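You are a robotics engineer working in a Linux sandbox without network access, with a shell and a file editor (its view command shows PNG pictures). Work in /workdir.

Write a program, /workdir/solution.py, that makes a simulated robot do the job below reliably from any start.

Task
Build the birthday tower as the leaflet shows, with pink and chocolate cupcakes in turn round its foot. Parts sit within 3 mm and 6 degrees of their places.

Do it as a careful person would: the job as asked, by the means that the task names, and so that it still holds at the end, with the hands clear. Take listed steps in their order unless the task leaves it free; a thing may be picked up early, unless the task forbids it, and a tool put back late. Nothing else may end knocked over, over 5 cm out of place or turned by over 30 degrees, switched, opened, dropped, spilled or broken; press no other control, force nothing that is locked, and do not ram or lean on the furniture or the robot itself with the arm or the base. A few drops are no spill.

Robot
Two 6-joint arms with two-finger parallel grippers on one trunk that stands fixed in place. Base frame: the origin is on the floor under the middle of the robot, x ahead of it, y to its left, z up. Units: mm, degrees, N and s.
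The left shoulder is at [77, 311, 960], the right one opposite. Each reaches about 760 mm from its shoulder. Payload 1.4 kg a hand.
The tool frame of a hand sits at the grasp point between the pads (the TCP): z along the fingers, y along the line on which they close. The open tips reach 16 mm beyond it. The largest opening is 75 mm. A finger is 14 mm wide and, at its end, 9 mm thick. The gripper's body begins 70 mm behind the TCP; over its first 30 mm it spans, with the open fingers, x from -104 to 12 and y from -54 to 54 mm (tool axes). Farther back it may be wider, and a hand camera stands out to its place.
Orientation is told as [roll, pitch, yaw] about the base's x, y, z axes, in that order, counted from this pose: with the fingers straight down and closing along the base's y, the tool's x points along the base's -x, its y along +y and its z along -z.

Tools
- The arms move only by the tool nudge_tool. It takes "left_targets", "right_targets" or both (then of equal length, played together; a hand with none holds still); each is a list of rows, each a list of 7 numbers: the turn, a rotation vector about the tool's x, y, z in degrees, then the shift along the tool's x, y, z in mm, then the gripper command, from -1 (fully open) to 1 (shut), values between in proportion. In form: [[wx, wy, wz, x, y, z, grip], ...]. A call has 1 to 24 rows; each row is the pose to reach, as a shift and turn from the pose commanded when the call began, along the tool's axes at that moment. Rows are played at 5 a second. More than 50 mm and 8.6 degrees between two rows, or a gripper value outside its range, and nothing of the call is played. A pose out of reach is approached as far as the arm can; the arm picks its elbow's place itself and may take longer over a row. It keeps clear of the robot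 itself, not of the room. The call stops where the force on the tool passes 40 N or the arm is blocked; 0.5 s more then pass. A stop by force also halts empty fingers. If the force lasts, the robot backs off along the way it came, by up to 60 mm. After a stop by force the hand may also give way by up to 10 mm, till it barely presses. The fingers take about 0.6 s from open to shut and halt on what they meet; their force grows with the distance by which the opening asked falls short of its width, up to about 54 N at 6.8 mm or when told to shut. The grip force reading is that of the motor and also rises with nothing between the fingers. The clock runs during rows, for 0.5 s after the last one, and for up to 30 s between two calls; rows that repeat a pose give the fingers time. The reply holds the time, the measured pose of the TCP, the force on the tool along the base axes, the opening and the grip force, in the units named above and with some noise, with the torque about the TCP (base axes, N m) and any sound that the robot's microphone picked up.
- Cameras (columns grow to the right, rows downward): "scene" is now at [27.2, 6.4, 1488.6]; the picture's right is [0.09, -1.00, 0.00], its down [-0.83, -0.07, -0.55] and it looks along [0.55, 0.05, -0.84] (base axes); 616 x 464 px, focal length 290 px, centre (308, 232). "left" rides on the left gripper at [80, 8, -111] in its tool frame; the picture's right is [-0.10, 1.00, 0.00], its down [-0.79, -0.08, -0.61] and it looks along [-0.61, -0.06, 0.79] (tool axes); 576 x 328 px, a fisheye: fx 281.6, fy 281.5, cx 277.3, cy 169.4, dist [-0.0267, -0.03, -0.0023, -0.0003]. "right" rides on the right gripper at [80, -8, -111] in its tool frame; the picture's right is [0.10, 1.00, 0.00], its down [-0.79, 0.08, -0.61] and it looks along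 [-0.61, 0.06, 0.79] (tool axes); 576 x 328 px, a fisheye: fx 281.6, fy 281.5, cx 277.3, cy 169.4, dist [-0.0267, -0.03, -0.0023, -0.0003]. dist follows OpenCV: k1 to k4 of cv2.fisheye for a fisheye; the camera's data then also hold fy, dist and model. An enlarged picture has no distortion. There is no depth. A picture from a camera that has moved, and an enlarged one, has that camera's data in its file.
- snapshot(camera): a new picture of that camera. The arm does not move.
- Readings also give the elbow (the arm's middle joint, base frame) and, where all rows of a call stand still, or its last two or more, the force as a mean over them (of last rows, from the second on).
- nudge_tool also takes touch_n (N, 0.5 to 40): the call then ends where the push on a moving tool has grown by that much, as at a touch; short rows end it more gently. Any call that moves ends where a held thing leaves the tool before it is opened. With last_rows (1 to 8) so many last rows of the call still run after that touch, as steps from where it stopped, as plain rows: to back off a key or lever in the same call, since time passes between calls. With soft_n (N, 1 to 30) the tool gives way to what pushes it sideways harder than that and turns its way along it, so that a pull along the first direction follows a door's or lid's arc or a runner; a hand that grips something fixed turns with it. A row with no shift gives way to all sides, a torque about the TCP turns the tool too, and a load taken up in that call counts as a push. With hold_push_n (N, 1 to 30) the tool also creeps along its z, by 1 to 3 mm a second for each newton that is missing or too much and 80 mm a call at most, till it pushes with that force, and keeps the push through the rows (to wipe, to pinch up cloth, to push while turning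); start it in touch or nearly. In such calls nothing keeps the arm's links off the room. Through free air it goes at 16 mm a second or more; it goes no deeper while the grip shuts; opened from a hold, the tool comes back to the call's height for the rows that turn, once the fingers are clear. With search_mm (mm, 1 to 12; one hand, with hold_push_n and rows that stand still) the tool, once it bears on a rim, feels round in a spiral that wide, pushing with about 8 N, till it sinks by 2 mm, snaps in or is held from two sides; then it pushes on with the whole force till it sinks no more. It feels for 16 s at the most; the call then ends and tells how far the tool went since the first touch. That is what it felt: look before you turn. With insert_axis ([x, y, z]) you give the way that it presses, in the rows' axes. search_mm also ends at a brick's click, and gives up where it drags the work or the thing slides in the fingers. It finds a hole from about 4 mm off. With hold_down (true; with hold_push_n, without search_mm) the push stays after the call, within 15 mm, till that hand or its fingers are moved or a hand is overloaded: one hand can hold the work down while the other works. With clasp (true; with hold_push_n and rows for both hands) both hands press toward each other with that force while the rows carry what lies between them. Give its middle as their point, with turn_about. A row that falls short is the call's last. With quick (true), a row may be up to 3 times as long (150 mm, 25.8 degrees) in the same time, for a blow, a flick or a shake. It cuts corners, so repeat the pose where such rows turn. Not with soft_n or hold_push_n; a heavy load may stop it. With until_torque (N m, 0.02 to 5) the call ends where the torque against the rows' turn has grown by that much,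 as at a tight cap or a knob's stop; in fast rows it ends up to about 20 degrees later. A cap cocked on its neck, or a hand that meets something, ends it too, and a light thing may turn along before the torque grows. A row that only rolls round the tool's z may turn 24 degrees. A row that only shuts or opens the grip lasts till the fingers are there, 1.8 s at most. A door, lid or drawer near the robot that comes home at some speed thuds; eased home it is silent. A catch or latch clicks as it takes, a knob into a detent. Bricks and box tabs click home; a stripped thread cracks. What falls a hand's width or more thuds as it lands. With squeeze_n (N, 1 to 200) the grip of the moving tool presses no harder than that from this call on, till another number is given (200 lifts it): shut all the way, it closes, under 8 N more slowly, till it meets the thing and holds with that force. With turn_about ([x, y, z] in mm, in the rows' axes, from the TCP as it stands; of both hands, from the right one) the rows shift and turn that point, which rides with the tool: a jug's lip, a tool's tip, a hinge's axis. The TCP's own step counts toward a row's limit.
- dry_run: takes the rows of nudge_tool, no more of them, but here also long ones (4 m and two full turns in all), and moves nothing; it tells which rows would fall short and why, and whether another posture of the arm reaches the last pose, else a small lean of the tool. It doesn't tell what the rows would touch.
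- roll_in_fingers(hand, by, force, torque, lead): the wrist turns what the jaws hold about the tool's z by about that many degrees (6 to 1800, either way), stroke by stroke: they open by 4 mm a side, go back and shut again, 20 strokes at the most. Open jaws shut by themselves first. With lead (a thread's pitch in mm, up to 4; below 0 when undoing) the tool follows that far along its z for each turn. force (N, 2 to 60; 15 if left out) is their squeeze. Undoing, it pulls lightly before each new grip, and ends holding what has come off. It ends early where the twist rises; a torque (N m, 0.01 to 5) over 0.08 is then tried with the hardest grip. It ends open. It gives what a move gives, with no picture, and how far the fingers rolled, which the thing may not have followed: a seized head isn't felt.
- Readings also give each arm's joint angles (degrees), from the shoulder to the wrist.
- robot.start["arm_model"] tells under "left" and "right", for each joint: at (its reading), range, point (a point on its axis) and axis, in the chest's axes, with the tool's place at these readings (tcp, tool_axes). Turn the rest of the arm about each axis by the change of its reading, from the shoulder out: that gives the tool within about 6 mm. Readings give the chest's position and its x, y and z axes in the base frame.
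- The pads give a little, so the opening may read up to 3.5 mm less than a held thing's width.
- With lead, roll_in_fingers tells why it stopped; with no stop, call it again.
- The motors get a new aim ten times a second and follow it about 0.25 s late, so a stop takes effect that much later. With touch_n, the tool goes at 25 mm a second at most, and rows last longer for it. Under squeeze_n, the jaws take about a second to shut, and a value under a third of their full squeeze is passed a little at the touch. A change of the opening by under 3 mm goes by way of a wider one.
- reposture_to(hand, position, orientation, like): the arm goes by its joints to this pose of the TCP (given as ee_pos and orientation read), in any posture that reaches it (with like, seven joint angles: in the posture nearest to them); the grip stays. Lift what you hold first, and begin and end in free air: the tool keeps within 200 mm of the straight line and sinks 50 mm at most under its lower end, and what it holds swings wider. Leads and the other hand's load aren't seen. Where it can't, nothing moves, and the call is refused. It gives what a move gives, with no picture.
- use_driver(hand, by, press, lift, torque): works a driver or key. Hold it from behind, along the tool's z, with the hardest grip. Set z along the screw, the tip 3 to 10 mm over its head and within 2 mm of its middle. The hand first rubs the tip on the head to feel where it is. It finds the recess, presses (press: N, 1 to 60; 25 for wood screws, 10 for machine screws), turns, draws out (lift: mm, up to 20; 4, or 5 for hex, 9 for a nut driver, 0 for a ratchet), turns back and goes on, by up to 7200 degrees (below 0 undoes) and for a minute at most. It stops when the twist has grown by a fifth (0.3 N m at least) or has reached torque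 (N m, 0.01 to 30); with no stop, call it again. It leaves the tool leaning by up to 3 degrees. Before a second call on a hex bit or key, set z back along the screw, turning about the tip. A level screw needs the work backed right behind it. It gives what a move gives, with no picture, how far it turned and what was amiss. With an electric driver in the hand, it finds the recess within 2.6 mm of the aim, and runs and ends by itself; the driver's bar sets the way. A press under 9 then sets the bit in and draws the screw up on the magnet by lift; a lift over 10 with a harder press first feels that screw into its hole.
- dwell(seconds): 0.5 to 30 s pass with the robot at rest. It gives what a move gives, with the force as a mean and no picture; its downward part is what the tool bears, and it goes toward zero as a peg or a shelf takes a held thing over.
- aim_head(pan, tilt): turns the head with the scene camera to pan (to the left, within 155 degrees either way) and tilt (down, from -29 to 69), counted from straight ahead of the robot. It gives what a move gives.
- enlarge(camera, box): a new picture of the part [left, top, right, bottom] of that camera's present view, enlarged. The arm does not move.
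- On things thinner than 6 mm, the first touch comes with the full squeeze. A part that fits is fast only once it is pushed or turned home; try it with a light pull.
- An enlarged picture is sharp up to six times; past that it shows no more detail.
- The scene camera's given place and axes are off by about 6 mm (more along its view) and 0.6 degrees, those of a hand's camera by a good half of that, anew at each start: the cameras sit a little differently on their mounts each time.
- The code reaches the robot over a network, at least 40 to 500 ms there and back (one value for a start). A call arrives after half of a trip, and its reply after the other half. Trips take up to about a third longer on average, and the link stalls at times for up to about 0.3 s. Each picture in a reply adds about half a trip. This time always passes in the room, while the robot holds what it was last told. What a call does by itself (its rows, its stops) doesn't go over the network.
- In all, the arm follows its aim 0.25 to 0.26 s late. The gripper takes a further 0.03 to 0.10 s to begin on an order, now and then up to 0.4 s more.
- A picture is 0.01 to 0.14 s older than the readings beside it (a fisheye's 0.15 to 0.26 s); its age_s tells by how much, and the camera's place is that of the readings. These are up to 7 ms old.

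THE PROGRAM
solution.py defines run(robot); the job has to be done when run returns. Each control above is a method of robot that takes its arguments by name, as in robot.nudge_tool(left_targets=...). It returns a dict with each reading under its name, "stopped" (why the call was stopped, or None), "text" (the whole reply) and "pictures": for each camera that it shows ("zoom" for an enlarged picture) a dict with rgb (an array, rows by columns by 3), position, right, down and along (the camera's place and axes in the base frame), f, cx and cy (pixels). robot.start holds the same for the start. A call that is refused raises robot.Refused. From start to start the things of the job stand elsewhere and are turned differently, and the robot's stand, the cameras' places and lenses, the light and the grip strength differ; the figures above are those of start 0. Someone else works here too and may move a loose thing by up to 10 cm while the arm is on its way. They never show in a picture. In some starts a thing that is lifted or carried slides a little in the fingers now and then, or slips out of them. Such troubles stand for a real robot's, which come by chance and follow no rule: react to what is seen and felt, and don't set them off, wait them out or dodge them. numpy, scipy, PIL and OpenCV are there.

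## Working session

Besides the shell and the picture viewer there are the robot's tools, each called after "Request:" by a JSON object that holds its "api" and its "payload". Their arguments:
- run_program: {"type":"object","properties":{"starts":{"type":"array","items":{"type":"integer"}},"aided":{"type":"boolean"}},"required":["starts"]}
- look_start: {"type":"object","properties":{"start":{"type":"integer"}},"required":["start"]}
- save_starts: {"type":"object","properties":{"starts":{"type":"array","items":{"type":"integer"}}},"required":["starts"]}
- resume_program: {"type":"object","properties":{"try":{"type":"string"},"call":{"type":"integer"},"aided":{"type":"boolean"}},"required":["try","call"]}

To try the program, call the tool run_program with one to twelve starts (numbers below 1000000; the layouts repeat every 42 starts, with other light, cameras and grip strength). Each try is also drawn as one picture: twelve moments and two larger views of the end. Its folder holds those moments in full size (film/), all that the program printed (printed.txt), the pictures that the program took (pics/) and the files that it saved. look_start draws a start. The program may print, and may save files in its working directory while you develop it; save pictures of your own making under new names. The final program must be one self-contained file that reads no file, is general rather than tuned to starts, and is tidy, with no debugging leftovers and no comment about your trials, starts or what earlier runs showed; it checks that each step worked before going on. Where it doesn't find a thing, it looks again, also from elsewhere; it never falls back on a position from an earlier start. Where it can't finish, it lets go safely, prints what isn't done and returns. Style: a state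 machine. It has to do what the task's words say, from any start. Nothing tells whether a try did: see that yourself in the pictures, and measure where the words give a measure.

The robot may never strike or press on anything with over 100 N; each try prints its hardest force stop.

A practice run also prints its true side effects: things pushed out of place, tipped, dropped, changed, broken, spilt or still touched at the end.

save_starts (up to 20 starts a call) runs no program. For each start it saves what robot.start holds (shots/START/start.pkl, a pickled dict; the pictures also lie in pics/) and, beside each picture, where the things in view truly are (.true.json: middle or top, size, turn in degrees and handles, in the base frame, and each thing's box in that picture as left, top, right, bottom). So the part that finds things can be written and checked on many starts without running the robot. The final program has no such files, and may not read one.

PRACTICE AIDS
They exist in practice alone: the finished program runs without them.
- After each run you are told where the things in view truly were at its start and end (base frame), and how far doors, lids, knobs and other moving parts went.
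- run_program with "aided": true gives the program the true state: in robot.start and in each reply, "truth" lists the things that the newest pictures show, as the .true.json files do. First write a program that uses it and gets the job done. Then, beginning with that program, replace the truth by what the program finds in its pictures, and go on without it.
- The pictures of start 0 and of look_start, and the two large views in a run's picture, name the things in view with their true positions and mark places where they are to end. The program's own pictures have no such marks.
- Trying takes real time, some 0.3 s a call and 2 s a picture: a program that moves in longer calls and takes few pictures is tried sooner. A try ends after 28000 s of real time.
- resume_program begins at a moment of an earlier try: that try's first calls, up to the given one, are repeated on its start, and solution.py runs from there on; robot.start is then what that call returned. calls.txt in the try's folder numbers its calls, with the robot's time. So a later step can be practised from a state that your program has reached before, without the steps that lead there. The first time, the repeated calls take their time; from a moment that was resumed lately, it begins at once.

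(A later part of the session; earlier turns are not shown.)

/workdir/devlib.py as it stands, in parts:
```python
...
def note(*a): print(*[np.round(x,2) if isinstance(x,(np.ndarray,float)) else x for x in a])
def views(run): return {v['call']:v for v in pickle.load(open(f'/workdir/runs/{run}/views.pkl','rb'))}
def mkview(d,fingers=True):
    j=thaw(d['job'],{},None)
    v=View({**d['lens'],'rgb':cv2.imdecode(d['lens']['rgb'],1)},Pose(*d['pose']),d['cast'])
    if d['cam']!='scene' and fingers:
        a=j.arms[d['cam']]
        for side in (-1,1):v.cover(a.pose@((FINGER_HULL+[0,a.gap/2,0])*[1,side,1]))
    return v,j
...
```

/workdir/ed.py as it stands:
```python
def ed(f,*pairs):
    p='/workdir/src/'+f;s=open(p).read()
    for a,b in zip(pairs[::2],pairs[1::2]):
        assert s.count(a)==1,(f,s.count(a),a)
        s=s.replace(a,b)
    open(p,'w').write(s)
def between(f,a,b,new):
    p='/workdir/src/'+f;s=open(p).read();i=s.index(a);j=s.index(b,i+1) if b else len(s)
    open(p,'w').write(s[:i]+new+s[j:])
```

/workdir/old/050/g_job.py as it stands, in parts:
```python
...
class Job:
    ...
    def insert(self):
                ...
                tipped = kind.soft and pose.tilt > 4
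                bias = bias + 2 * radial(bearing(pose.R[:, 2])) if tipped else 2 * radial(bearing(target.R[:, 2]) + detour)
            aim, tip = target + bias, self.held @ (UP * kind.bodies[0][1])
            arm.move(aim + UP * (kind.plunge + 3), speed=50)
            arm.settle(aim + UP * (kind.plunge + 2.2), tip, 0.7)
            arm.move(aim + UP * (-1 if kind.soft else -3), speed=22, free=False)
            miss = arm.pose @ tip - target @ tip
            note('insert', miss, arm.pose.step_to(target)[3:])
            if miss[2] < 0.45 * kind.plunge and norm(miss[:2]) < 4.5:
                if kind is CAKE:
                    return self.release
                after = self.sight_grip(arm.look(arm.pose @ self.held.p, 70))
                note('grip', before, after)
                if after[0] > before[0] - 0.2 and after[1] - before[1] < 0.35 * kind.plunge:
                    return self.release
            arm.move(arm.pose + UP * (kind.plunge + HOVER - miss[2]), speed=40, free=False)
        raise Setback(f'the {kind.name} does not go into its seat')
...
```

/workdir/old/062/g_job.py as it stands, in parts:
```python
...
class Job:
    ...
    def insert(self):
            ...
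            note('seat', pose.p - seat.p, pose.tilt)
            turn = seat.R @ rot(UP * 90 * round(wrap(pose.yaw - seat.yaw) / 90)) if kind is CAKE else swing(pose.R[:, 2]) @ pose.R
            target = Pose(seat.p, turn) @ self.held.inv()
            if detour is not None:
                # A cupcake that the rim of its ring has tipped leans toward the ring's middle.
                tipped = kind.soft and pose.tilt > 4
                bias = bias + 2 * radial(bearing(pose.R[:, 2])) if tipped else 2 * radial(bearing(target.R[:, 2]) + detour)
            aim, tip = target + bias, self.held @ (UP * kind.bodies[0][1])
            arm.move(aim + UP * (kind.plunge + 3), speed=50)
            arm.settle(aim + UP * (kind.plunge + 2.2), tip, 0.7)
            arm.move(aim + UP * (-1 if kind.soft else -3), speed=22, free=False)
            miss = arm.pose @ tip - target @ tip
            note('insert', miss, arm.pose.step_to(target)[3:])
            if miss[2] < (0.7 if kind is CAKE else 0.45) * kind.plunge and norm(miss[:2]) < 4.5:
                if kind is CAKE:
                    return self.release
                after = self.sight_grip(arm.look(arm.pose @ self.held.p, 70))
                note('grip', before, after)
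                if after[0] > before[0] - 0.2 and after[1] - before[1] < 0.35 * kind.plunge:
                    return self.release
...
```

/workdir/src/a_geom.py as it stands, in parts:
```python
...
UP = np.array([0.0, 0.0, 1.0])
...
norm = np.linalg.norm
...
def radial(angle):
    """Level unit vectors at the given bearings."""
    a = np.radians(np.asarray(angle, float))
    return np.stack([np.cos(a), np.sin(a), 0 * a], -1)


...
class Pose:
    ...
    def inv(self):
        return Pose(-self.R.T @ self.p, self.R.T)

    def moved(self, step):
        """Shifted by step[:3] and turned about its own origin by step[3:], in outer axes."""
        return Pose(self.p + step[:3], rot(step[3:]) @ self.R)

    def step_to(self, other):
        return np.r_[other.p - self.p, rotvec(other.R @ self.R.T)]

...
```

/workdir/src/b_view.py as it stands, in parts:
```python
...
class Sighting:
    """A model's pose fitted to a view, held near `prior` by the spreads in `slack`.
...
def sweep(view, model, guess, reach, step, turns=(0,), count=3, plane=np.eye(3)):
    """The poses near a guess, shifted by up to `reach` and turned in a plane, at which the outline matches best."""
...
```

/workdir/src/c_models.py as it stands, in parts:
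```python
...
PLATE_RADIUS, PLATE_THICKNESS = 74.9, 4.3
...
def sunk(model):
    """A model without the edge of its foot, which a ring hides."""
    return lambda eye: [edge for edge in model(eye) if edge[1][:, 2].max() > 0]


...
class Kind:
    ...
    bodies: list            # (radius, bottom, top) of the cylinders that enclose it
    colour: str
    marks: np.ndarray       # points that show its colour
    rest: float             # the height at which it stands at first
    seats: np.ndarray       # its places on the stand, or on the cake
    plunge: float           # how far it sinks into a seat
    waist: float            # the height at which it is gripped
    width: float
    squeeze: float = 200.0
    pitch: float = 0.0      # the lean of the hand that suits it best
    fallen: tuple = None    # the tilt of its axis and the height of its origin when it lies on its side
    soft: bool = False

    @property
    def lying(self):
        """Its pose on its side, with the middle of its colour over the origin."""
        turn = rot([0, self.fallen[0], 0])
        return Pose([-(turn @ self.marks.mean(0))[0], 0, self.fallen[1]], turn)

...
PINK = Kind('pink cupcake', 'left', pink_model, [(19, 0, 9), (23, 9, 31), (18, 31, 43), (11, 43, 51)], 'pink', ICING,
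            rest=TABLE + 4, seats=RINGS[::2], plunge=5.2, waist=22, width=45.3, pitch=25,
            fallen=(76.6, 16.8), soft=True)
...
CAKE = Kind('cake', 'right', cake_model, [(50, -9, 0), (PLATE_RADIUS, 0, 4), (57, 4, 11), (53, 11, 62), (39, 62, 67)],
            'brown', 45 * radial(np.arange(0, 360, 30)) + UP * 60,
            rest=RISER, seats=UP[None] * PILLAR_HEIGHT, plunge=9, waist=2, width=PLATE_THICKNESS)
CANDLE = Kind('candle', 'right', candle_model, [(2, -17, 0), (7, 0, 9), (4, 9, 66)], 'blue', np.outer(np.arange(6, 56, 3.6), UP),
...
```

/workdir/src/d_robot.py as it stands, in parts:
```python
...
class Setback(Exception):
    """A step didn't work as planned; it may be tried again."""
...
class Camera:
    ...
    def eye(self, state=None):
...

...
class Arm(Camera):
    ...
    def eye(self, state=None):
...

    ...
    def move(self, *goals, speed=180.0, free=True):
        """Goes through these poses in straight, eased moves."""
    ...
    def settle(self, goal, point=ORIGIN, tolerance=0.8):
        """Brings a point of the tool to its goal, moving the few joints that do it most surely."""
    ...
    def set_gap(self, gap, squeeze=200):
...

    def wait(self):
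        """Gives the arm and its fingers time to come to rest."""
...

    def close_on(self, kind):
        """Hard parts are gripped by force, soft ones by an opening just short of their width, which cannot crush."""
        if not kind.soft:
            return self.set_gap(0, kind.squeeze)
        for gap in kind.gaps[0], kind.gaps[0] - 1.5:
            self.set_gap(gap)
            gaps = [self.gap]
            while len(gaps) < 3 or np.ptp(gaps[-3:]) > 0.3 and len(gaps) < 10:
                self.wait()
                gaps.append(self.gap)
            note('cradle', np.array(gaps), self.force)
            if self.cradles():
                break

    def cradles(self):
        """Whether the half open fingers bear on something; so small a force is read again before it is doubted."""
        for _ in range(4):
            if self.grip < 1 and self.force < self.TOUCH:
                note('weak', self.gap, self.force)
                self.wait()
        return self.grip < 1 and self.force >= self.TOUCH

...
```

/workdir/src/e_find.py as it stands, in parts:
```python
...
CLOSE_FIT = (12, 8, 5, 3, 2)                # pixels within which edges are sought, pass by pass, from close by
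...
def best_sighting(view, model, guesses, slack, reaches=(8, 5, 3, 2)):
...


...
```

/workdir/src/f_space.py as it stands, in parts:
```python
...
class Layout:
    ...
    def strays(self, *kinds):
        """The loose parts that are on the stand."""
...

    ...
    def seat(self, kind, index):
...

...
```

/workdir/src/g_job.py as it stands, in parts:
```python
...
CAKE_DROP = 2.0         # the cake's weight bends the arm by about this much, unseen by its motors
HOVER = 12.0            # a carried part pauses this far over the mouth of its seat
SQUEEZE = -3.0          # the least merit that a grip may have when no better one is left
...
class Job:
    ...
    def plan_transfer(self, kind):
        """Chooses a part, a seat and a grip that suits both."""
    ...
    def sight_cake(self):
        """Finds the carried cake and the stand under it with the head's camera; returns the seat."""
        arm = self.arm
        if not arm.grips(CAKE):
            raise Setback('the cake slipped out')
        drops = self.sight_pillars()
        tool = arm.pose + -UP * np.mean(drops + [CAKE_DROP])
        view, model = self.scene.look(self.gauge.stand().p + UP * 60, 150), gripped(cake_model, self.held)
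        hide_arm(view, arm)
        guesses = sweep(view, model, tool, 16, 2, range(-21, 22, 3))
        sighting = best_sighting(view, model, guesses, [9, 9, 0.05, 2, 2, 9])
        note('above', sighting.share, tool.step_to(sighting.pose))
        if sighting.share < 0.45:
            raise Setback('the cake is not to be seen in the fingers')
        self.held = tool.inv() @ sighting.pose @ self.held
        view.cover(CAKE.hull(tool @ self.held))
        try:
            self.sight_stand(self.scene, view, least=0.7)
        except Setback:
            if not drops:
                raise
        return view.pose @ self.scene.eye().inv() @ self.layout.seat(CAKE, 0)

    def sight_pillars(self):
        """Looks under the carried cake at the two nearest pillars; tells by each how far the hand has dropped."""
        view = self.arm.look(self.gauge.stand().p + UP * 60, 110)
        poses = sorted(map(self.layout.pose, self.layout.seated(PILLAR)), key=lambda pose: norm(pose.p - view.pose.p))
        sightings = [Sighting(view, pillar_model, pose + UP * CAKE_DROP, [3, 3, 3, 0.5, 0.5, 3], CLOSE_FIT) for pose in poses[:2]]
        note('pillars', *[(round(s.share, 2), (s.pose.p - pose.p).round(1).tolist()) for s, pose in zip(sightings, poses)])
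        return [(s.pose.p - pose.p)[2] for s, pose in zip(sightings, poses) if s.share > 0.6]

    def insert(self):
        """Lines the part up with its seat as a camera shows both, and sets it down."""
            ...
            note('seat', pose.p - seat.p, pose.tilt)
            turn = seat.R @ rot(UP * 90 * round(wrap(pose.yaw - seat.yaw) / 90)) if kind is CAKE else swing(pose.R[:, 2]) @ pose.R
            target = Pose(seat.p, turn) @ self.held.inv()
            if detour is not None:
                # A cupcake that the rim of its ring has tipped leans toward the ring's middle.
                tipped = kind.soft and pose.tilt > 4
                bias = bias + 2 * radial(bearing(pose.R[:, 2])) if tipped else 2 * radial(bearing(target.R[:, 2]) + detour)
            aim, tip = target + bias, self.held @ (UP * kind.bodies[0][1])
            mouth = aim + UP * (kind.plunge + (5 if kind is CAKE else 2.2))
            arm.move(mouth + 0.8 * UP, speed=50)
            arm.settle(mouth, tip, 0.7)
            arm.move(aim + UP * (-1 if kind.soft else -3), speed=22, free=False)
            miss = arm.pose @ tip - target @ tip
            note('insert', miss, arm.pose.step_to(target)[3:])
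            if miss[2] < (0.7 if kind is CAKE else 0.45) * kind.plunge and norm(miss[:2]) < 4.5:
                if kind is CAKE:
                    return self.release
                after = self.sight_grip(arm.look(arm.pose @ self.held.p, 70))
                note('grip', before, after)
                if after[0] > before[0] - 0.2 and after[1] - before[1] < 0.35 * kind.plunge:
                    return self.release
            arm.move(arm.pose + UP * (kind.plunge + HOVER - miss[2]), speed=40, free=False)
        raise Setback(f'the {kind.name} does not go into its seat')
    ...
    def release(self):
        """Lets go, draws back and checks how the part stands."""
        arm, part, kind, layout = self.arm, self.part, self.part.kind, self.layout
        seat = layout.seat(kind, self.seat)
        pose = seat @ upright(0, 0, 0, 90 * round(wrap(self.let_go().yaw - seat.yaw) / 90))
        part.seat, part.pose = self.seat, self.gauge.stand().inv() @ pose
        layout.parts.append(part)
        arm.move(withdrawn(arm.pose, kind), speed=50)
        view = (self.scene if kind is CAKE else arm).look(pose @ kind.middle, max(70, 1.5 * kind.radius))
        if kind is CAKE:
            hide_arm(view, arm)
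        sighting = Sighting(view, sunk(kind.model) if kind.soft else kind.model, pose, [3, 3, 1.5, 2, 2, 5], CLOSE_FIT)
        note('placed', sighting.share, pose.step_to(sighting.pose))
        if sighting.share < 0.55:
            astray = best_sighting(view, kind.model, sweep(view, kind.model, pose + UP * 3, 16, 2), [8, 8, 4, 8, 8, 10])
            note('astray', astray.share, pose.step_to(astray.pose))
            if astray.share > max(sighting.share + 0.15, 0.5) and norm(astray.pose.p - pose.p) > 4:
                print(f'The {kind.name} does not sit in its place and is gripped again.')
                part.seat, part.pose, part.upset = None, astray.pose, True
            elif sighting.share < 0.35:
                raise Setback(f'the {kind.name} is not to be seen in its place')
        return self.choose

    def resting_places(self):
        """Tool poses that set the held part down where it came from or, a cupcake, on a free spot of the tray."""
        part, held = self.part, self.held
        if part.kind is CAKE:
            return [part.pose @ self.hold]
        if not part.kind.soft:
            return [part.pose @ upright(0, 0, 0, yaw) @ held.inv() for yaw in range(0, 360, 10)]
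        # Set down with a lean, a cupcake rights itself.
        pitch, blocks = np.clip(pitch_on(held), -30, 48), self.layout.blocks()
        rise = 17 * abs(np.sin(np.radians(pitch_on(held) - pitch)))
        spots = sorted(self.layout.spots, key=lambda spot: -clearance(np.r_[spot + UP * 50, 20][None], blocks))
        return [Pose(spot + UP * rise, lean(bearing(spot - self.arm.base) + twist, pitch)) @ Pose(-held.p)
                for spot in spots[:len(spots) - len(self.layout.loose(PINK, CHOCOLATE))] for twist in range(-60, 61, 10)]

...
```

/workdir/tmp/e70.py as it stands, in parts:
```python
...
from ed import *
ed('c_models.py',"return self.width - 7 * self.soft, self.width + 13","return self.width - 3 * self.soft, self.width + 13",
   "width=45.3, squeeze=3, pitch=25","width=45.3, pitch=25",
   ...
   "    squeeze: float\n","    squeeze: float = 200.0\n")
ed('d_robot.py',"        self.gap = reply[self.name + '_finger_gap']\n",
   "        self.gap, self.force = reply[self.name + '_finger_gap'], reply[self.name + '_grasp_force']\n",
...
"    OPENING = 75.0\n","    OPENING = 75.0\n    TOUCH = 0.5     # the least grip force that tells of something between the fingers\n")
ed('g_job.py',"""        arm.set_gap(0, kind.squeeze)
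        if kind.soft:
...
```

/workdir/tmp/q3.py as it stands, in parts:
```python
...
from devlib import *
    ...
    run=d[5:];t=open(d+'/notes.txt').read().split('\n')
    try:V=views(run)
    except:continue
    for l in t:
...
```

```bash
cd /workdir; export OMP_NUM_THREADS=1; sed -i "s|    run=d\[5:\];t=open(d+'/notes.txt').read().split('\\\\n')|    run=d[5:]|; s|    try:V=views(run)|    try:V=views(run);t=open(d+'/notes.txt').read().split('\\\\n')|" tmp/q3.py; timeout 550 python tmp/q3.py 063 057 052 051 '04[2-9]' 2>&1 | tail -50; grep -n -A12 "^def best_sighting" src/*.py | cut -d- -f3-
```

```text
361 156.47648763656616
051_start60 158 pink 0.89 multi 0.82 2.4 [0.1 1.2 1. ] free 0.74 5.3 [-1.5  1.1  0.9]
052_start21 354 choc 0.39 multi 0.72 11.1 [-0.2 -5.5 -2.1] free 0.59 7.5 [ 2.   3.3 -2.8]
057_start24 439 choc 0.63 multi 0.78 10.5 [ 0.8 -5.   0.8] free 0.65 3.1 [ 1.5  0.9 -2.1]
057_start43 326 pink 0.42 multi 0.42 5.4 [-3.9 -3.7  0.3] free 0.4 2.1 [-2.7 -4.1  0.5]
063_start43 351 choc 0.7 multi 0.98 10.1 [-4.6 -1.3  2.5] free 0.98 9.7 [-4.4 -1.7  2.4]
src/e_find.py:25:def best_sighting(view, model, guesses, slack, reaches=(8, 5, 3, 2)):
    return max((Sighting(view, model, guess, slack, reaches) for guess in guesses), key=lambda s: s.share)


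def distinct(view, kind, sightings):
    """The good sightings, best first, less those that are the same thing seen in another way."""
    kept, pixels = [], []
    for sighting in sorted(sightings, key=lambda s: -s.share):
        middle = sighting.pose @ kind.middle
        apart = max(1.3 * kind.radius, 16) * view.scale(middle)
        if sighting.share > 0.5 and all(norm(view.project(middle) - pixel) > apart for pixel in pixels):
            kept.append(sighting)
            pixels.append(view.project(middle))
```

```bash
cd /workdir; mkdir -p old/063; cp src/*.py old/063/; cat > tmp/e71.py <<'E'
import sys;sys.path.insert(0,'/workdir')
from ed import *
between('d_robot.py',"    def close_on(self, kind):","    def cradles(self):",'''    def close_on(self, kind):
        """Grips a hard part by force, a soft one by an opening so little short of its width that it isn't crushed."""
        if not kind.soft:
            self.set_gap(0, kind.squeeze)
            return
        for gap in (kind.gaps[0], kind.gaps[0] - 0.8):
            self.set_gap(gap)
            gaps, forces = [], []
            while len(gaps) < 4 or np.ptp(gaps[-4:]) > 0.3 and len(gaps) < 14:
                self.wait()
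                gaps.append(self.gap)
                forces.append(self.force)
            note('cradle', np.array(gaps), np.mean(forces[-4:]))
            if np.mean(forces[-4:]) > 1.5 * self.TOUCH:
                return

''')
ed('c_models.py',"    squeeze: float = 200.0\n","    squeeze: float = 200.0\n    press: float = 3.0      # how far beyond its seat the soft arm is sent\n",
   "width=45.3, pitch=25","width=45.3, press=1, pitch=25",
   "waist=2, width=PLATE_THICKNESS)","waist=2, width=PLATE_THICKNESS, press=6)")
ed('g_job.py',
"""        drops = self.sight_pillars()
        tool = arm.pose + -UP * np.mean(drops + [CAKE_DROP])
""","""        drops = self.sight_pillars()
        drop = np.mean(drops or CAKE_DROP)
        tool = arm.pose + -UP * drop
""",
"        return view.pose @ self.scene.eye().inv() @ self.layout.seat(CAKE, 0)\n",
"        return view.pose @ self.scene.eye().inv() @ self.layout.seat(CAKE, 0) + UP * (drop + PLATE_GIVE)\n",
"""        sightings = [Sighting(view, pillar_model, pose + UP * CAKE_DROP, [3, 3, 3, 0.5, 0.5, 3], CLOSE_FIT) for pose in poses[:2]]
        note('pillars', *[(round(s.share, 2), (s.pose.p - pose.p).round(1).tolist()) for s, pose in zip(sightings, poses)])
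        return [(s.pose.p - pose.p)[2] for s, pose in zip(sightings, poses) if s.share > 0.6]
""","""        drops = []
        for pose in poses[:2]:
            sighting = Sighting(view, pillar_model, pose + UP * CAKE_DROP, [3, 3, 3, 0.5, 0.5, 3], CLOSE_FIT)
            shift = sighting.pose.p - pose.p
            note('pillar', sighting.share, shift)
            if sighting.share > 0.6 and norm(shift[:2]) < 6:
                drops.append(shift[2])
        return drops
""",
"HOVER = 12.0 ","PLATE_GIVE = 1.5        # and the cake's plate sinks by this much more between the pads\nHOVER = 12.0 ",
"""            mouth = aim + UP * (kind.plunge + (5 if kind is CAKE else 2.2))
            arm.move(mouth + 0.8 * UP, speed=50)
            arm.settle(mouth, tip, 0.7)
            arm.move(aim + UP * (-1 if kind.soft else -3), speed=22, free=False)
""","""            arm.move(aim + UP * (kind.plunge + 3), speed=50)
            arm.settle(aim + UP * (kind.plunge + 2.2), tip, 0.7)
            arm.move(aim + -UP * kind.press, speed=22, free=False)
""",
"if miss[2] < (0.7 if kind is CAKE else 0.45) * kind.plunge and","if miss[2] < 0.45 * kind.plunge and")
between('g_job.py',"        sighting = Sighting(view, sunk(kind.model) if kind.soft else kind.model, pose, [3, 3, 1.5","    def resting_places(self):",'''        sighting = Sighting(view, sunk(kind.model) if kind.soft else kind.model, pose, [3, 3, 1.5, 2, 2, 5], CLOSE_FIT)
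        note('placed', sighting.share, pose.step_to(sighting.pose))
        astray = spot_astray(view, kind, pose, sighting.share)
        if astray:
            print(f'The {kind.name} does not sit in its place and is gripped again.')
            part.seat, part.pose, part.upset = None, astray, True
        elif sighting.share < 0.35:
            raise Setback(f'the {kind.name} is not to be seen in its place')
        return self.choose

''')
open('/workdir/src/e_find.py','a').write('''def spot_astray(view, kind, seat, share):
    """The pose of a part that fits a view clearly better off its seat than the given share in it, or None."""
    if share < 0.55:
        sighting = best_sighting(view, kind.model, sweep(view, kind.model, seat + UP * 3, 16, 2), [8, 8, 4, 8, 8, 10])
        note('astray', sighting.share, seat.step_to(sighting.pose))
        if sighting.share > max(share + 0.15, 0.5) and norm(sighting.pose.p - seat.p) > 4:
            return sighting.pose
    if kind.soft:
        on_rim = [seat.moved(np.r_[UP * kind.plunge / 2 - 2.5 * way, 9 * np.cross(UP, way)])
                  for way in radial(np.arange(0, 360, 60))]
        sighting = best_sighting(view, sunk(kind.model), on_rim, [3, 3, 3, 8, 8, 5], CLOSE_FIT)
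        note('rim', sighting.share, seat.step_to(sighting.pose))
        if sighting.share > share + 0.15 and sighting.pose.tilt > 6 and (sighting.pose.p - seat.p)[2] > 1.2:
            return sighting.pose
    return None


''')
E
tail -c 200 src/e_find.py | cat -A | tail -4; python tmp/e71.py; sh mk.sh; sed -n '/def strays/,/^    def /p' src/f_space.py; cat > tmp/q4.py <<'E'
import sys;sys.path.insert(0,'/workdir')
from devlib import *
V=views('063_start43');v,j=mkview(V[351]);p=j.part;pose=j.layout.pose(p)
a=spot_astray(v,p.kind,pose,0.7);print(a and a.p)
p.seat,p.pose,p.upset=None,a,True
print(len(j.layout.strays(p.kind)),p.fallen);j.plan_transfer(p.kind);print(j.seat,j.part is p)
E
OMP_NUM_THREADS=1 python tmp/q4.py
```

```text
    sighting = guesses and best_sighting(view, model, guesses, [20, 20, 10, 0.7, 0.7, 10], (8, 6, 4, 3, 2))$
    return sighting if sighting and sighting.share > 0.5 else None$
$
$
    def strays(self, *kinds):
        """The loose parts that are on the stand."""
        return [part for part in self.loose(*kinds) if norm((part.pose.p - self.gauge.stand().p)[:2]) < STAND_RADIUS]

    def pose(self, part):
rim 0.98 [-4.56 -1.31  2.53  2.77  9.71 -0.06]
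[424.79  88.68 764.53]
1 False
plan chocolate cupcake [424.79  88.68 764.53] 0 4.39 25.0
0 True
```

Request:
{"api": "run_program", "payload": {"starts": [20,43,62,44,46,47,48,49]}}

```text
start 20: the program ran to its end; ended at 1056 s after 618 calls; force stops 0; side effects: none; picture: runs/065_start20/film.png
truly, at the start (base frame, mm): blue tower stand middle [501.0, -114.0, 759.0], turned -95.0 degrees; pink cupcake middle [425.0, 239.0, 769.0], turned -34.0 degrees; chocolate cupcake middle [435.0, 150.0, 769.0], turned -35.0 degrees; pink cupcake middle [509.0, 137.0, 769.0], turned 102.0 degrees; chocolate cupcake middle [522.0, 241.0, 769.0], turned 137.0 degrees; pink cupcake middle [598.0, 236.0, 769.0], turned -176.0 degrees; chocolate cupcake middle [592.0, 158.0, 769.0], turned -129.0 degrees; pink cupcake middle [674.0, 230.0, 769.0], turned -82.0 degrees; chocolate cupcake middle [668.0, 152.0, 769.0], turned -35.0 degrees; gold pillar middle [493.0, -328.0, 809.0], turned -94.0 degrees; striped candle middle [443.0, -325.0, 786.0], turned -94.0 degrees; gold pillar middle [490.0, -376.0, 809.0], turned -94.0 degrees; striped candle middle [440.0, -373.0, 786.0], turned -94.0 degrees; gold pillar middle [487.0, -424.0, 809.0], turned -94.0 degrees; striped candle middle [437.0, -421.0, 786.0], turned -94.0 degrees; gold pillar middle [484.0, -472.0, 809.0], turned -94.0 degrees
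truly, at the end (base frame, mm): blue tower stand middle [494.0, -84.0, 759.0], turned -55.0 degrees; pink cupcake middle [412.0, -139.0, 787.0], turned -46.0 degrees; chocolate cupcake middle [590.0, -101.0, 787.0], turned 155.0 degrees; pink cupcake middle [438.0, -4.0, 787.0], turned 130.0 degrees; chocolate cupcake middle [476.0, -181.0, 787.0], turned -143.0 degrees; pink cupcake middle [548.0, -165.0, 787.0], turned -23.0 degrees; chocolate cupcake middle [399.0, -65.0, 787.0], turned -139.0 degrees; chocolate cupcake middle [511.0, 12.0, 787.0], turned -93.0 degrees; gold pillar middle [502.0, -39.0, 809.0], turned 31.0 degrees; striped candle middle [467.0, -79.0, 948.0], turned -85.0 degrees; gold pillar middle [539.0, -92.0, 809.0], turned 30.0 degrees; striped candle middle [490.0, -111.0, 948.0], turned -61.0 degrees; gold pillar middle [450.0, -76.0, 809.0], turned 35.0 degrees; striped candle middle [523.0, -89.0, 948.0], turned -47.0 degrees; gold pillar middle [486.0, -128.0, 809.0], turned -1.0 degrees; striped candle middle [500.0, -56.0, 948.0], turned -47.0 degrees
Setback: the left hand does not come to rest in its place.
Setback: the right arm was held up: out of reach.
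The tower is built.

start 43: the program ran to its end; ended at 1011 s after 562 calls; force stops 0; side effects: none; picture: runs/065_start43/film.png
truly, at the start (base frame, mm): blue tower stand middle [373.0, -45.0, 759.0], turned -13.0 degrees; pink cupcake middle [317.0, 284.0, 769.0], turned -3.0 degrees; chocolate cupcake middle [313.0, 206.0, 769.0], turned 44.0 degrees; pink cupcake middle [389.0, 202.0, 769.0], turned 91.0 degrees; chocolate cupcake middle [393.0, 279.0, 769.0], turned 138.0 degrees; pink cupcake middle [469.0, 275.0, 769.0], turned -175.0 degrees; chocolate cupcake middle [459.0, 172.0, 769.0], turned -101.0 degrees; pink cupcake middle [549.0, 288.0, 769.0], turned 37.0 degrees; chocolate cupcake middle [541.0, 193.0, 769.0], turned -34.0 degrees; gold pillar middle [366.0, -261.0, 809.0], turned -100.0 degrees; striped candle middle [317.0, -252.0, 786.0], turned -100.0 degrees; gold pillar middle [358.0, -308.0, 809.0], turned -100.0 degrees; striped candle middle [309.0, -300.0, 786.0], turned -100.0 degrees; gold pillar middle [350.0, -355.0, 809.0], turned -100.0 degrees; striped candle middle [301.0, -347.0, 786.0], turned -100.0 degrees; gold pillar middle [342.0, -403.0, 809.0], turned -100.0 degrees
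truly, at the end (base frame, mm): blue tower stand middle [452.0, 1.0, 759.0], turned -93.0 degrees; pink cupcake middle [458.0, 98.0, 787.0], turned 125.0 degrees; chocolate cupcake middle [378.0, -65.0, 787.0], turned 120.0 degrees; pink cupcake middle [550.0, -5.0, 787.0], turned -131.0 degrees; chocolate cupcake middle [519.0, -73.0, 787.0], turned -87.0 degrees; pink cupcake middle [448.0, -98.0, 787.0], turned 29.0 degrees; chocolate cupcake middle [527.0, 68.0, 787.0], turned 141.0 degrees; pink cupcake middle [354.0, 5.0, 787.0], turned 148.0 degrees; chocolate cupcake middle [387.0, 74.0, 787.0], turned -71.0 degrees; gold pillar middle [423.0, 35.0, 809.0], turned -147.0 degrees; striped candle middle [474.0, 20.0, 948.0], turned -32.0 degrees; gold pillar middle [419.0, -29.0, 809.0], turned 170.0 degrees; striped candle middle [434.0, 22.0, 948.0], turned -27.0 degrees; gold pillar middle [486.0, 31.0, 809.0], turned 159.0 degrees; striped candle middle [432.0, -19.0, 948.0], turned -26.0 degrees; gold pillar middle [483.0, -32.0, 809.0], turned 176.0 degrees
The tower is built.

start 62: the program ran to its end; ended at 1102 s after 664 calls; force stops 0; side effects: none; picture: runs/065_start62/film.png
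truly, at the start (base frame, mm): blue tower stand middle [501.0, -114.0, 759.0], turned -95.0 degrees; pink cupcake middle [425.0, 239.0, 769.0], turned -34.0 degrees; chocolate cupcake middle [435.0, 150.0, 769.0], turned -35.0 degrees; pink cupcake middle [509.0, 137.0, 769.0], turned 102.0 degrees; chocolate cupcake middle [522.0, 241.0, 769.0], turned 137.0 degrees; pink cupcake middle [598.0, 236.0, 769.0], turned -176.0 degrees; chocolate cupcake middle [592.0, 158.0, 769.0], turned -129.0 degrees; pink cupcake middle [674.0, 230.0, 769.0], turned -82.0 degrees; chocolate cupcake middle [668.0, 152.0, 769.0], turned -35.0 degrees; gold pillar middle [493.0, -328.0, 809.0], turned -94.0 degrees; striped candle middle [443.0, -325.0, 786.0], turned -94.0 degrees; gold pillar middle [490.0, -376.0, 809.0], turned -94.0 degrees; striped candle middle [440.0, -373.0, 786.0], turned -94.0 degrees; gold pillar middle [487.0, -424.0, 809.0], turned -94.0 degrees; striped candle middle [437.0, -421.0, 786.0], turned -94.0 degrees; gold pillar middle [484.0, -472.0, 809.0], turned -94.0 degrees
truly, at the end (base frame, mm): blue tower stand middle [486.0, -69.0, 759.0], turned -56.0 degrees; pink cupcake middle [404.0, -123.0, 787.0], turned -41.0 degrees; chocolate cupcake middle [583.0, -89.0, 787.0], turned 155.0 degrees; pink cupcake middle [430.0, 12.0, 787.0], turned 131.0 degrees; chocolate cupcake middle [467.0, -165.0, 787.0], turned -135.0 degrees; pink cupcake middle [539.0, -151.0, 787.0], turned -21.0 degrees; chocolate cupcake middle [388.0, -52.0, 787.0], turned -125.0 degrees; chocolate cupcake middle [504.0, 28.0, 790.0], turned -122.0 degrees; gold pillar middle [494.0, -25.0, 809.0], turned 35.0 degrees; striped candle middle [458.0, -64.0, 948.0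], turned -60.0 degrees; gold pillar middle [530.0, -77.0, 809.0], turned 32.0 degrees; striped candle middle [481.0, -96.0, 948.0], turned -59.0 degrees; gold pillar middle [441.0, -61.0, 809.0], turned 36.0 degrees; striped candle middle [514.0, -73.0, 948.0], turned -47.0 degrees; gold pillar middle [477.0, -114.0, 809.0], turned -2.0 degrees; striped candle middle [491.0, -41.0, 948.0], turned -37.0 degrees
Setback: the chocolate cupcake does not go into its seat.
The tower is built.

start 44: the program ran to its end; ended at 1061 s after 597 calls; force stops 0; side effects: tw cupcake4 broken; picture: runs/065_start44/film.png
truly, at the start (base frame, mm): blue tower stand middle [477.0, 53.0, 759.0], turned -81.0 degrees; pink cupcake middle [386.0, 426.0, 769.0], turned -89.0 degrees; chocolate cupcake middle [359.0, 305.0, 769.0], turned -14.0 degrees; pink cupcake middle [453.0, 322.0, 769.0], turned 91.0 degrees; chocolate cupcake middle [457.0, 400.0, 769.0], turned 138.0 degrees; pink cupcake middle [532.0, 397.0, 769.0], turned -175.0 degrees; chocolate cupcake middle [526.0, 294.0, 769.0], turned -136.0 degrees; pink cupcake middle [608.0, 393.0, 769.0], turned -81.0 degrees; chocolate cupcake middle [605.0, 315.0, 769.0], turned -34.0 degrees; gold pillar middle [404.0, -154.0, 809.0], turned -85.0 degrees; striped candle middle [354.0, -158.0, 786.0], turned -85.0 degrees; gold pillar middle [408.0, -202.0, 809.0], turned -85.0 degrees; striped candle middle [358.0, -206.0, 786.0], turned -85.0 degrees; gold pillar middle [412.0, -250.0, 809.0], turned -85.0 degrees; striped candle middle [362.0, -254.0, 786.0], turned -85.0 degrees; gold pillar middle [416.0, -298.0, 809.0], turned -85.0 degrees
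truly, at the end (base frame, mm): blue tower stand middle [452.0, 42.0, 759.0], turned -139.0 degrees; pink cupcake middle [526.0, 107.0, 787.0], turned 171.0 degrees; chocolate cupcake middle [446.0, -57.0, 787.0], turned 70.0 degrees; pink cupcake middle [388.0, 116.0, 787.0], turned -25.0 degrees; chocolate cupcake middle [549.0, 35.0, 787.0], turned -54.0 degrees; pink cupcake middle [516.0, -34.0, 787.0], turned -86.0 degrees; chocolate cupcake middle [459.0, 142.0, 787.0], turned 127.0 degrees; pink cupcake middle [379.0, -24.0, 787.0], turned -16.0 degrees; chocolate cupcake middle [353.0, 51.0, 787.0], turned -38.0 degrees; gold pillar middle [407.0, 45.0, 809.0], turned -131.0 degrees; striped candle middle [480.0, 41.0, 948.0], turned -70.0 degrees; gold pillar middle [455.0, 87.0, 809.0], turned -160.0 degrees; striped candle middle [454.0, 71.0, 948.0], turned -59.0 degrees; gold pillar middle [449.0, -3.0, 809.0], turned -169.0 degrees; striped candle middle [424.0, 45.0, 948.0], turned -51.0 degrees; gold pillar middle [497.0, 38.0, 809.0], turned -176.0 degrees
Setback: the fingers missed the pink cupcake.
The tower is built.

start 46: the program ran to its end; ended at 1130 s after 579 calls; force stops 0; side effects: none; picture: runs/065_start46/film.png
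truly, at the start (base frame, mm): blue tower stand middle [528.0, 56.0, 759.0], turned 8.0 degrees; pink cupcake middle [419.0, 403.0, 769.0], turned -7.0 degrees; chocolate cupcake middle [409.0, 326.0, 769.0], turned 40.0 degrees; pink cupcake middle [484.0, 316.0, 769.0], turned 87.0 degrees; chocolate cupcake middle [495.0, 393.0, 769.0], turned 134.0 degrees; pink cupcake middle [570.0, 384.0, 769.0], turned -179.0 degrees; chocolate cupcake middle [560.0, 306.0, 769.0], turned -132.0 degrees; pink cupcake middle [663.0, 394.0, 769.0], turned 40.0 degrees; chocolate cupcake middle [635.0, 296.0, 769.0], turned -38.0 degrees; gold pillar middle [458.0, -170.0, 809.0], turned -94.0 degrees; striped candle middle [409.0, -167.0, 786.0], turned -94.0 degrees; gold pillar middle [455.0, -218.0, 809.0], turned -94.0 degrees; striped candle middle [406.0, -215.0, 786.0], turned -94.0 degrees; gold pillar middle [452.0, -266.0, 809.0], turned -94.0 degrees; striped candle middle [403.0, -263.0, 786.0], turned -94.0 degrees; gold pillar middle [449.0, -314.0, 809.0], turned -94.0 degrees
truly, at the end (base frame, mm): blue tower stand middle [481.0, 4.0, 759.0], turned 50.0 degrees; pink cupcake middle [417.0, -70.0, 787.0], turned -27.0 degrees; chocolate cupcake middle [578.0, 12.0, 787.0], turned -139.0 degrees; pink cupcake middle [406.0, 65.0, 787.0], turned 159.0 degrees; chocolate cupcake middle [489.0, -95.0, 787.0], turned 168.0 degrees; pink cupcake middle [557.0, -60.0, 787.0], turned -53.0 degrees; chocolate cupcake middle [383.0, -5.0, 787.0], turned -127.0 degrees; pink cupcake middle [543.0, 79.0, 787.0], turned -164.0 degrees; chocolate cupcake middle [472.0, 103.0, 787.0], turned -116.0 degrees; gold pillar middle [486.0, -41.0, 809.0], turned -43.0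 degrees; striped candle middle [454.0, 2.0, 948.0], turned -77.0 degrees; gold pillar middle [436.0, 0.0, 809.0], turned -62.0 degrees; striped candle middle [485.0, -24.0, 948.0], turned -79.0 degrees; gold pillar middle [526.0, 8.0, 809.0], turned -77.0 degrees; striped candle middle [480.0, 32.0, 948.0], turned -64.0 degrees; gold pillar middle [477.0, 49.0, 809.0], turned -55.0 degrees
Setback: another cupcake has been put beside it.
The tower is built.

start 47: the program ran to its end; ended at 988 s after 559 calls; force stops 0; side effects: none; picture: runs/065_start47/film.png
truly, at the start (base frame, mm): blue tower stand middle [495.0, 41.0, 759.0], turned -85.0 degrees; pink cupcake middle [339.0, 331.0, 769.0], turned 0.0 degrees; chocolate cupcake middle [379.0, 263.0, 769.0], turned 59.0 degrees; pink cupcake middle [453.0, 280.0, 769.0], turned 106.0 degrees; chocolate cupcake middle [436.0, 356.0, 769.0], turned 153.0 degrees; pink cupcake middle [511.0, 372.0, 769.0], turned -160.0 degrees; chocolate cupcake middle [527.0, 296.0, 769.0], turned -113.0 degrees; pink cupcake middle [585.0, 388.0, 769.0], turned -66.0 degrees; chocolate cupcake middle [602.0, 312.0, 769.0], turned -19.0 degrees; gold pillar middle [428.0, -194.0, 809.0], turned -106.0 degrees; striped candle middle [380.0, -179.0, 786.0], turned -106.0 degrees; gold pillar middle [415.0, -240.0, 809.0], turned -106.0 degrees; striped candle middle [367.0, -226.0, 786.0], turned -106.0 degrees; gold pillar middle [401.0, -286.0, 809.0], turned -106.0 degrees; striped candle middle [353.0, -272.0, 786.0], turned -106.0 degrees; gold pillar middle [388.0, -332.0, 809.0], turned -106.0 degrees
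truly, at the end (base frame, mm): blue tower stand middle [444.0, 7.0, 759.0], turned -124.0 degrees; pink cupcake middle [498.0, 88.0, 787.0], turned -11.0 degrees; chocolate cupcake middle [464.0, -89.0, 787.0], turned 154.0 degrees; pink cupcake middle [362.0, 63.0, 787.0], turned -40.0 degrees; chocolate cupcake middle [542.0, 26.0, 787.0], turned -22.0 degrees; pink cupcake middle [526.0, -47.0, 787.0], turned -24.0 degrees; chocolate cupcake middle [427.0, 103.0, 787.0], turned 172.0 degrees; pink cupcake middle [390.0, -76.0, 787.0], turned 96.0 degrees; chocolate cupcake middle [346.0, -11.0, 787.0], turned -11.0 degrees; gold pillar middle [399.0, -1.0, 809.0], turned -126.0 degrees; striped candle middle [417.0, 2.0, 948.0], turned -83.0 degrees; gold pillar middle [435.0, 52.0, 809.0], turned -146.0 degrees; striped candle middle [450.0, -20.0, 948.0], turned -87.0 degrees; gold pillar middle [453.0, -37.0, 809.0], turned -158.0 degrees; striped candle middle [439.0, 36.0, 948.0], turned -72.0 degrees; gold pillar middle [488.0, 16.0, 809.0], turned -153.0 degrees
Setback: another cupcake has been put beside it.
The tower is built.

start 48: the program ran to its end; ended at 984 s after 522 calls; force stops 0; side effects: none; picture: runs/065_start48/film.png
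truly, at the start (base frame, mm): blue tower stand middle [531.0, 29.0, 759.0], turned 91.0 degrees; pink cupcake middle [380.0, 338.0, 769.0], turned 1.0 degrees; chocolate cupcake middle [382.0, 260.0, 769.0], turned 48.0 degrees; pink cupcake middle [458.0, 261.0, 769.0], turned 95.0 degrees; chocolate cupcake middle [456.0, 339.0, 769.0], turned 142.0 degrees; pink cupcake middle [532.0, 341.0, 769.0], turned -171.0 degrees; chocolate cupcake middle [534.0, 263.0, 769.0], turned -124.0 degrees; pink cupcake middle [608.0, 343.0, 769.0], turned -77.0 degrees; chocolate cupcake middle [629.0, 265.0, 769.0], turned -124.0 degrees; gold pillar middle [407.0, -229.0, 809.0], turned -96.0 degrees; striped candle middle [358.0, -224.0, 786.0], turned -96.0 degrees; gold pillar middle [403.0, -276.0, 809.0], turned -96.0 degrees; striped candle middle [353.0, -271.0, 786.0], turned -96.0 degrees; gold pillar middle [398.0, -324.0, 809.0], turned -96.0 degrees; striped candle middle [348.0, -319.0, 786.0], turned -96.0 degrees; gold pillar middle [393.0, -372.0, 809.0], turned -96.0 degrees
truly, at the end (base frame, mm): blue tower stand middle [427.0, -11.0, 759.0], turned 135.0 degrees; pink cupcake middle [357.0, -80.0, 787.0], turned -18.0 degrees; chocolate cupcake middle [524.0, -12.0, 787.0], turned -124.0 degrees; pink cupcake middle [357.0, 59.0, 787.0], turned 171.0 degrees; chocolate cupcake middle [426.0, -110.0, 787.0], turned -98.0 degrees; pink cupcake middle [498.0, -81.0, 787.0], turned -39.0 degrees; chocolate cupcake middle [328.0, -10.0, 787.0], turned -116.0 degrees; pink cupcake middle [496.0, 57.0, 787.0], turned 71.0 degrees; chocolate cupcake middle [425.0, 89.0, 787.0], turned 154.0 degrees; gold pillar middle [427.0, -56.0, 809.0], turned -34.0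 degrees; striped candle middle [399.0, -10.0, 948.0], turned -67.0 degrees; gold pillar middle [382.0, -11.0, 809.0], turned -63.0 degrees; striped candle middle [427.0, -38.0, 948.0], turned -70.0 degrees; gold pillar middle [472.0, -10.0, 809.0], turned -76.0 degrees; striped candle middle [426.0, 18.0, 948.0], turned -62.0 degrees; gold pillar middle [426.0, 35.0, 809.0], turned -64.0 degrees
The tower is built.

start 49: the program ran to its end; ended at 1127 s after 613 calls; force stops 0; side effects: none; picture: runs/065_start49/film.png
truly, at the start (base frame, mm): blue tower stand middle [505.0, -45.0, 759.0], turned 90.0 degrees; pink cupcake middle [437.0, 281.0, 769.0], turned 8.0 degrees; chocolate cupcake middle [447.0, 204.0, 769.0], turned 55.0 degrees; pink cupcake middle [522.0, 214.0, 769.0], turned 102.0 degrees; chocolate cupcake middle [512.0, 291.0, 769.0], turned 149.0 degrees; pink cupcake middle [587.0, 301.0, 769.0], turned -164.0 degrees; chocolate cupcake middle [598.0, 224.0, 769.0], turned -117.0 degrees; pink cupcake middle [663.0, 311.0, 769.0], turned -70.0 degrees; chocolate cupcake middle [697.0, 215.0, 769.0], turned 83.0 degrees; gold pillar middle [487.0, -289.0, 809.0], turned -94.0 degrees; striped candle middle [437.0, -285.0, 786.0], turned -94.0 degrees; gold pillar middle [483.0, -337.0, 809.0], turned -94.0 degrees; striped candle middle [433.0, -333.0, 786.0], turned -94.0 degrees; gold pillar middle [480.0, -385.0, 809.0], turned -94.0 degrees; striped candle middle [430.0, -381.0, 786.0], turned -94.0 degrees; gold pillar middle [476.0, -433.0, 809.0], turned -94.0 degrees
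truly, at the end (base frame, mm): blue tower stand middle [501.0, -6.0, 759.0], turned 141.0 degrees; pink cupcake middle [438.0, -82.0, 787.0], turned -44.0 degrees; chocolate cupcake middle [597.0, 3.0, 787.0], turned -109.0 degrees; pink cupcake middle [425.0, 55.0, 787.0], turned -166.0 degrees; chocolate cupcake middle [510.0, -103.0, 787.0], turned -115.0 degrees; pink cupcake middle [577.0, -69.0, 787.0], turned -7.0 degrees; chocolate cupcake middle [403.0, -15.0, 787.0], turned -99.0 degrees; pink cupcake middle [564.0, 69.0, 787.0], turned 65.0 degrees; chocolate cupcake middle [489.0, 92.0, 787.0], turned 45.0 degrees; gold pillar middle [496.0, 39.0, 809.0], turned 50.0 degrees; striped candle middle [473.0, -9.0, 948.0], turned -59.0 degrees; gold pillar middle [545.0, -1.0, 809.0], turned 38.0 degrees; striped candle middle [504.0, -34.0, 948.0], turned -53.0 degrees; gold pillar middle [455.0, -11.0, 809.0], turned 55.0 degrees; striped candle middle [498.0, 23.0, 948.0], turned -48.0 degrees; gold pillar middle [506.0, -51.0, 809.0], turned 10.0 degrees
The tower is built.
```

```bash
cd /workdir; wc -l src/*.py; ls runs | tail -12; cat mk.sh; grep -n -e cradle -e weak -e setback -e Setback runs/065_start44/notes.txt | head -40
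```

```text
   172 src/a_geom.py
   184 src/b_view.py
    74 src/base0.py
   252 src/c_models.py
   305 src/d_robot.py
    83 src/e_find.py
   286 src/f_space.py
   710 src/g_job.py
    18 src/x_cal.py
    94 src/x_dev.py
    60 src/x_exp1.py
    14 src/x_exp2.py
    42 src/x_fric.py
    25 src/x_poll.py
     6 src/x_skip.py
    39 src/x_sq.py
    23 src/x_t.py
  2387 total
063_start50
063_start51
064_start24
064_start45
065_start20
065_start43
065_start44
065_start46
065_start47
065_start48
065_start49
065_start62
cd /workdir && cat src/[a-k]_*.py src/x_dev.py $1 > solution.py && python -m py_compile solution.py && python -m pyflakes solution.py 2>/dev/null | grep -v -e redefinition -e experiment
140:154 298 cradle [42.1 42.1 42.1 42.1] 1.25
163:179 340 cradle [41.  45.6 41.9 42.1 42.1 42.1] 1.72
204:230 429 cradle [42.7 42.8 42.8 42.8] 0.15
205:235 438 cradle [41.6 41.6 41.6 41.6] 0.25
207:235 438 weak 41.6 0.2
208:236 439 weak 41.6 0.2
209:237 441 weak 41.6 0.3
210:238 442 weak 41.6 0.3
231:259 483 cradle [42.5 42.5 42.5 42.5] 0.08
232:264 491 cradle [41.7 41.7 41.7 41.7] 0.55
264:301 553 cradle [42.3 42.3 42.3 42.3] 1.38
313:346 631 cradle [42.3 42.3 42.3 42.3] 1.12
344:384 698 cradle [42. 42. 42. 42.] 1.1
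377:424 770 cradle [40.6 45.3 42.  42.  42.  42. ] 0.95
408:460 834 cradle [42.3 42.3 42.3 42.3] 0.85
```

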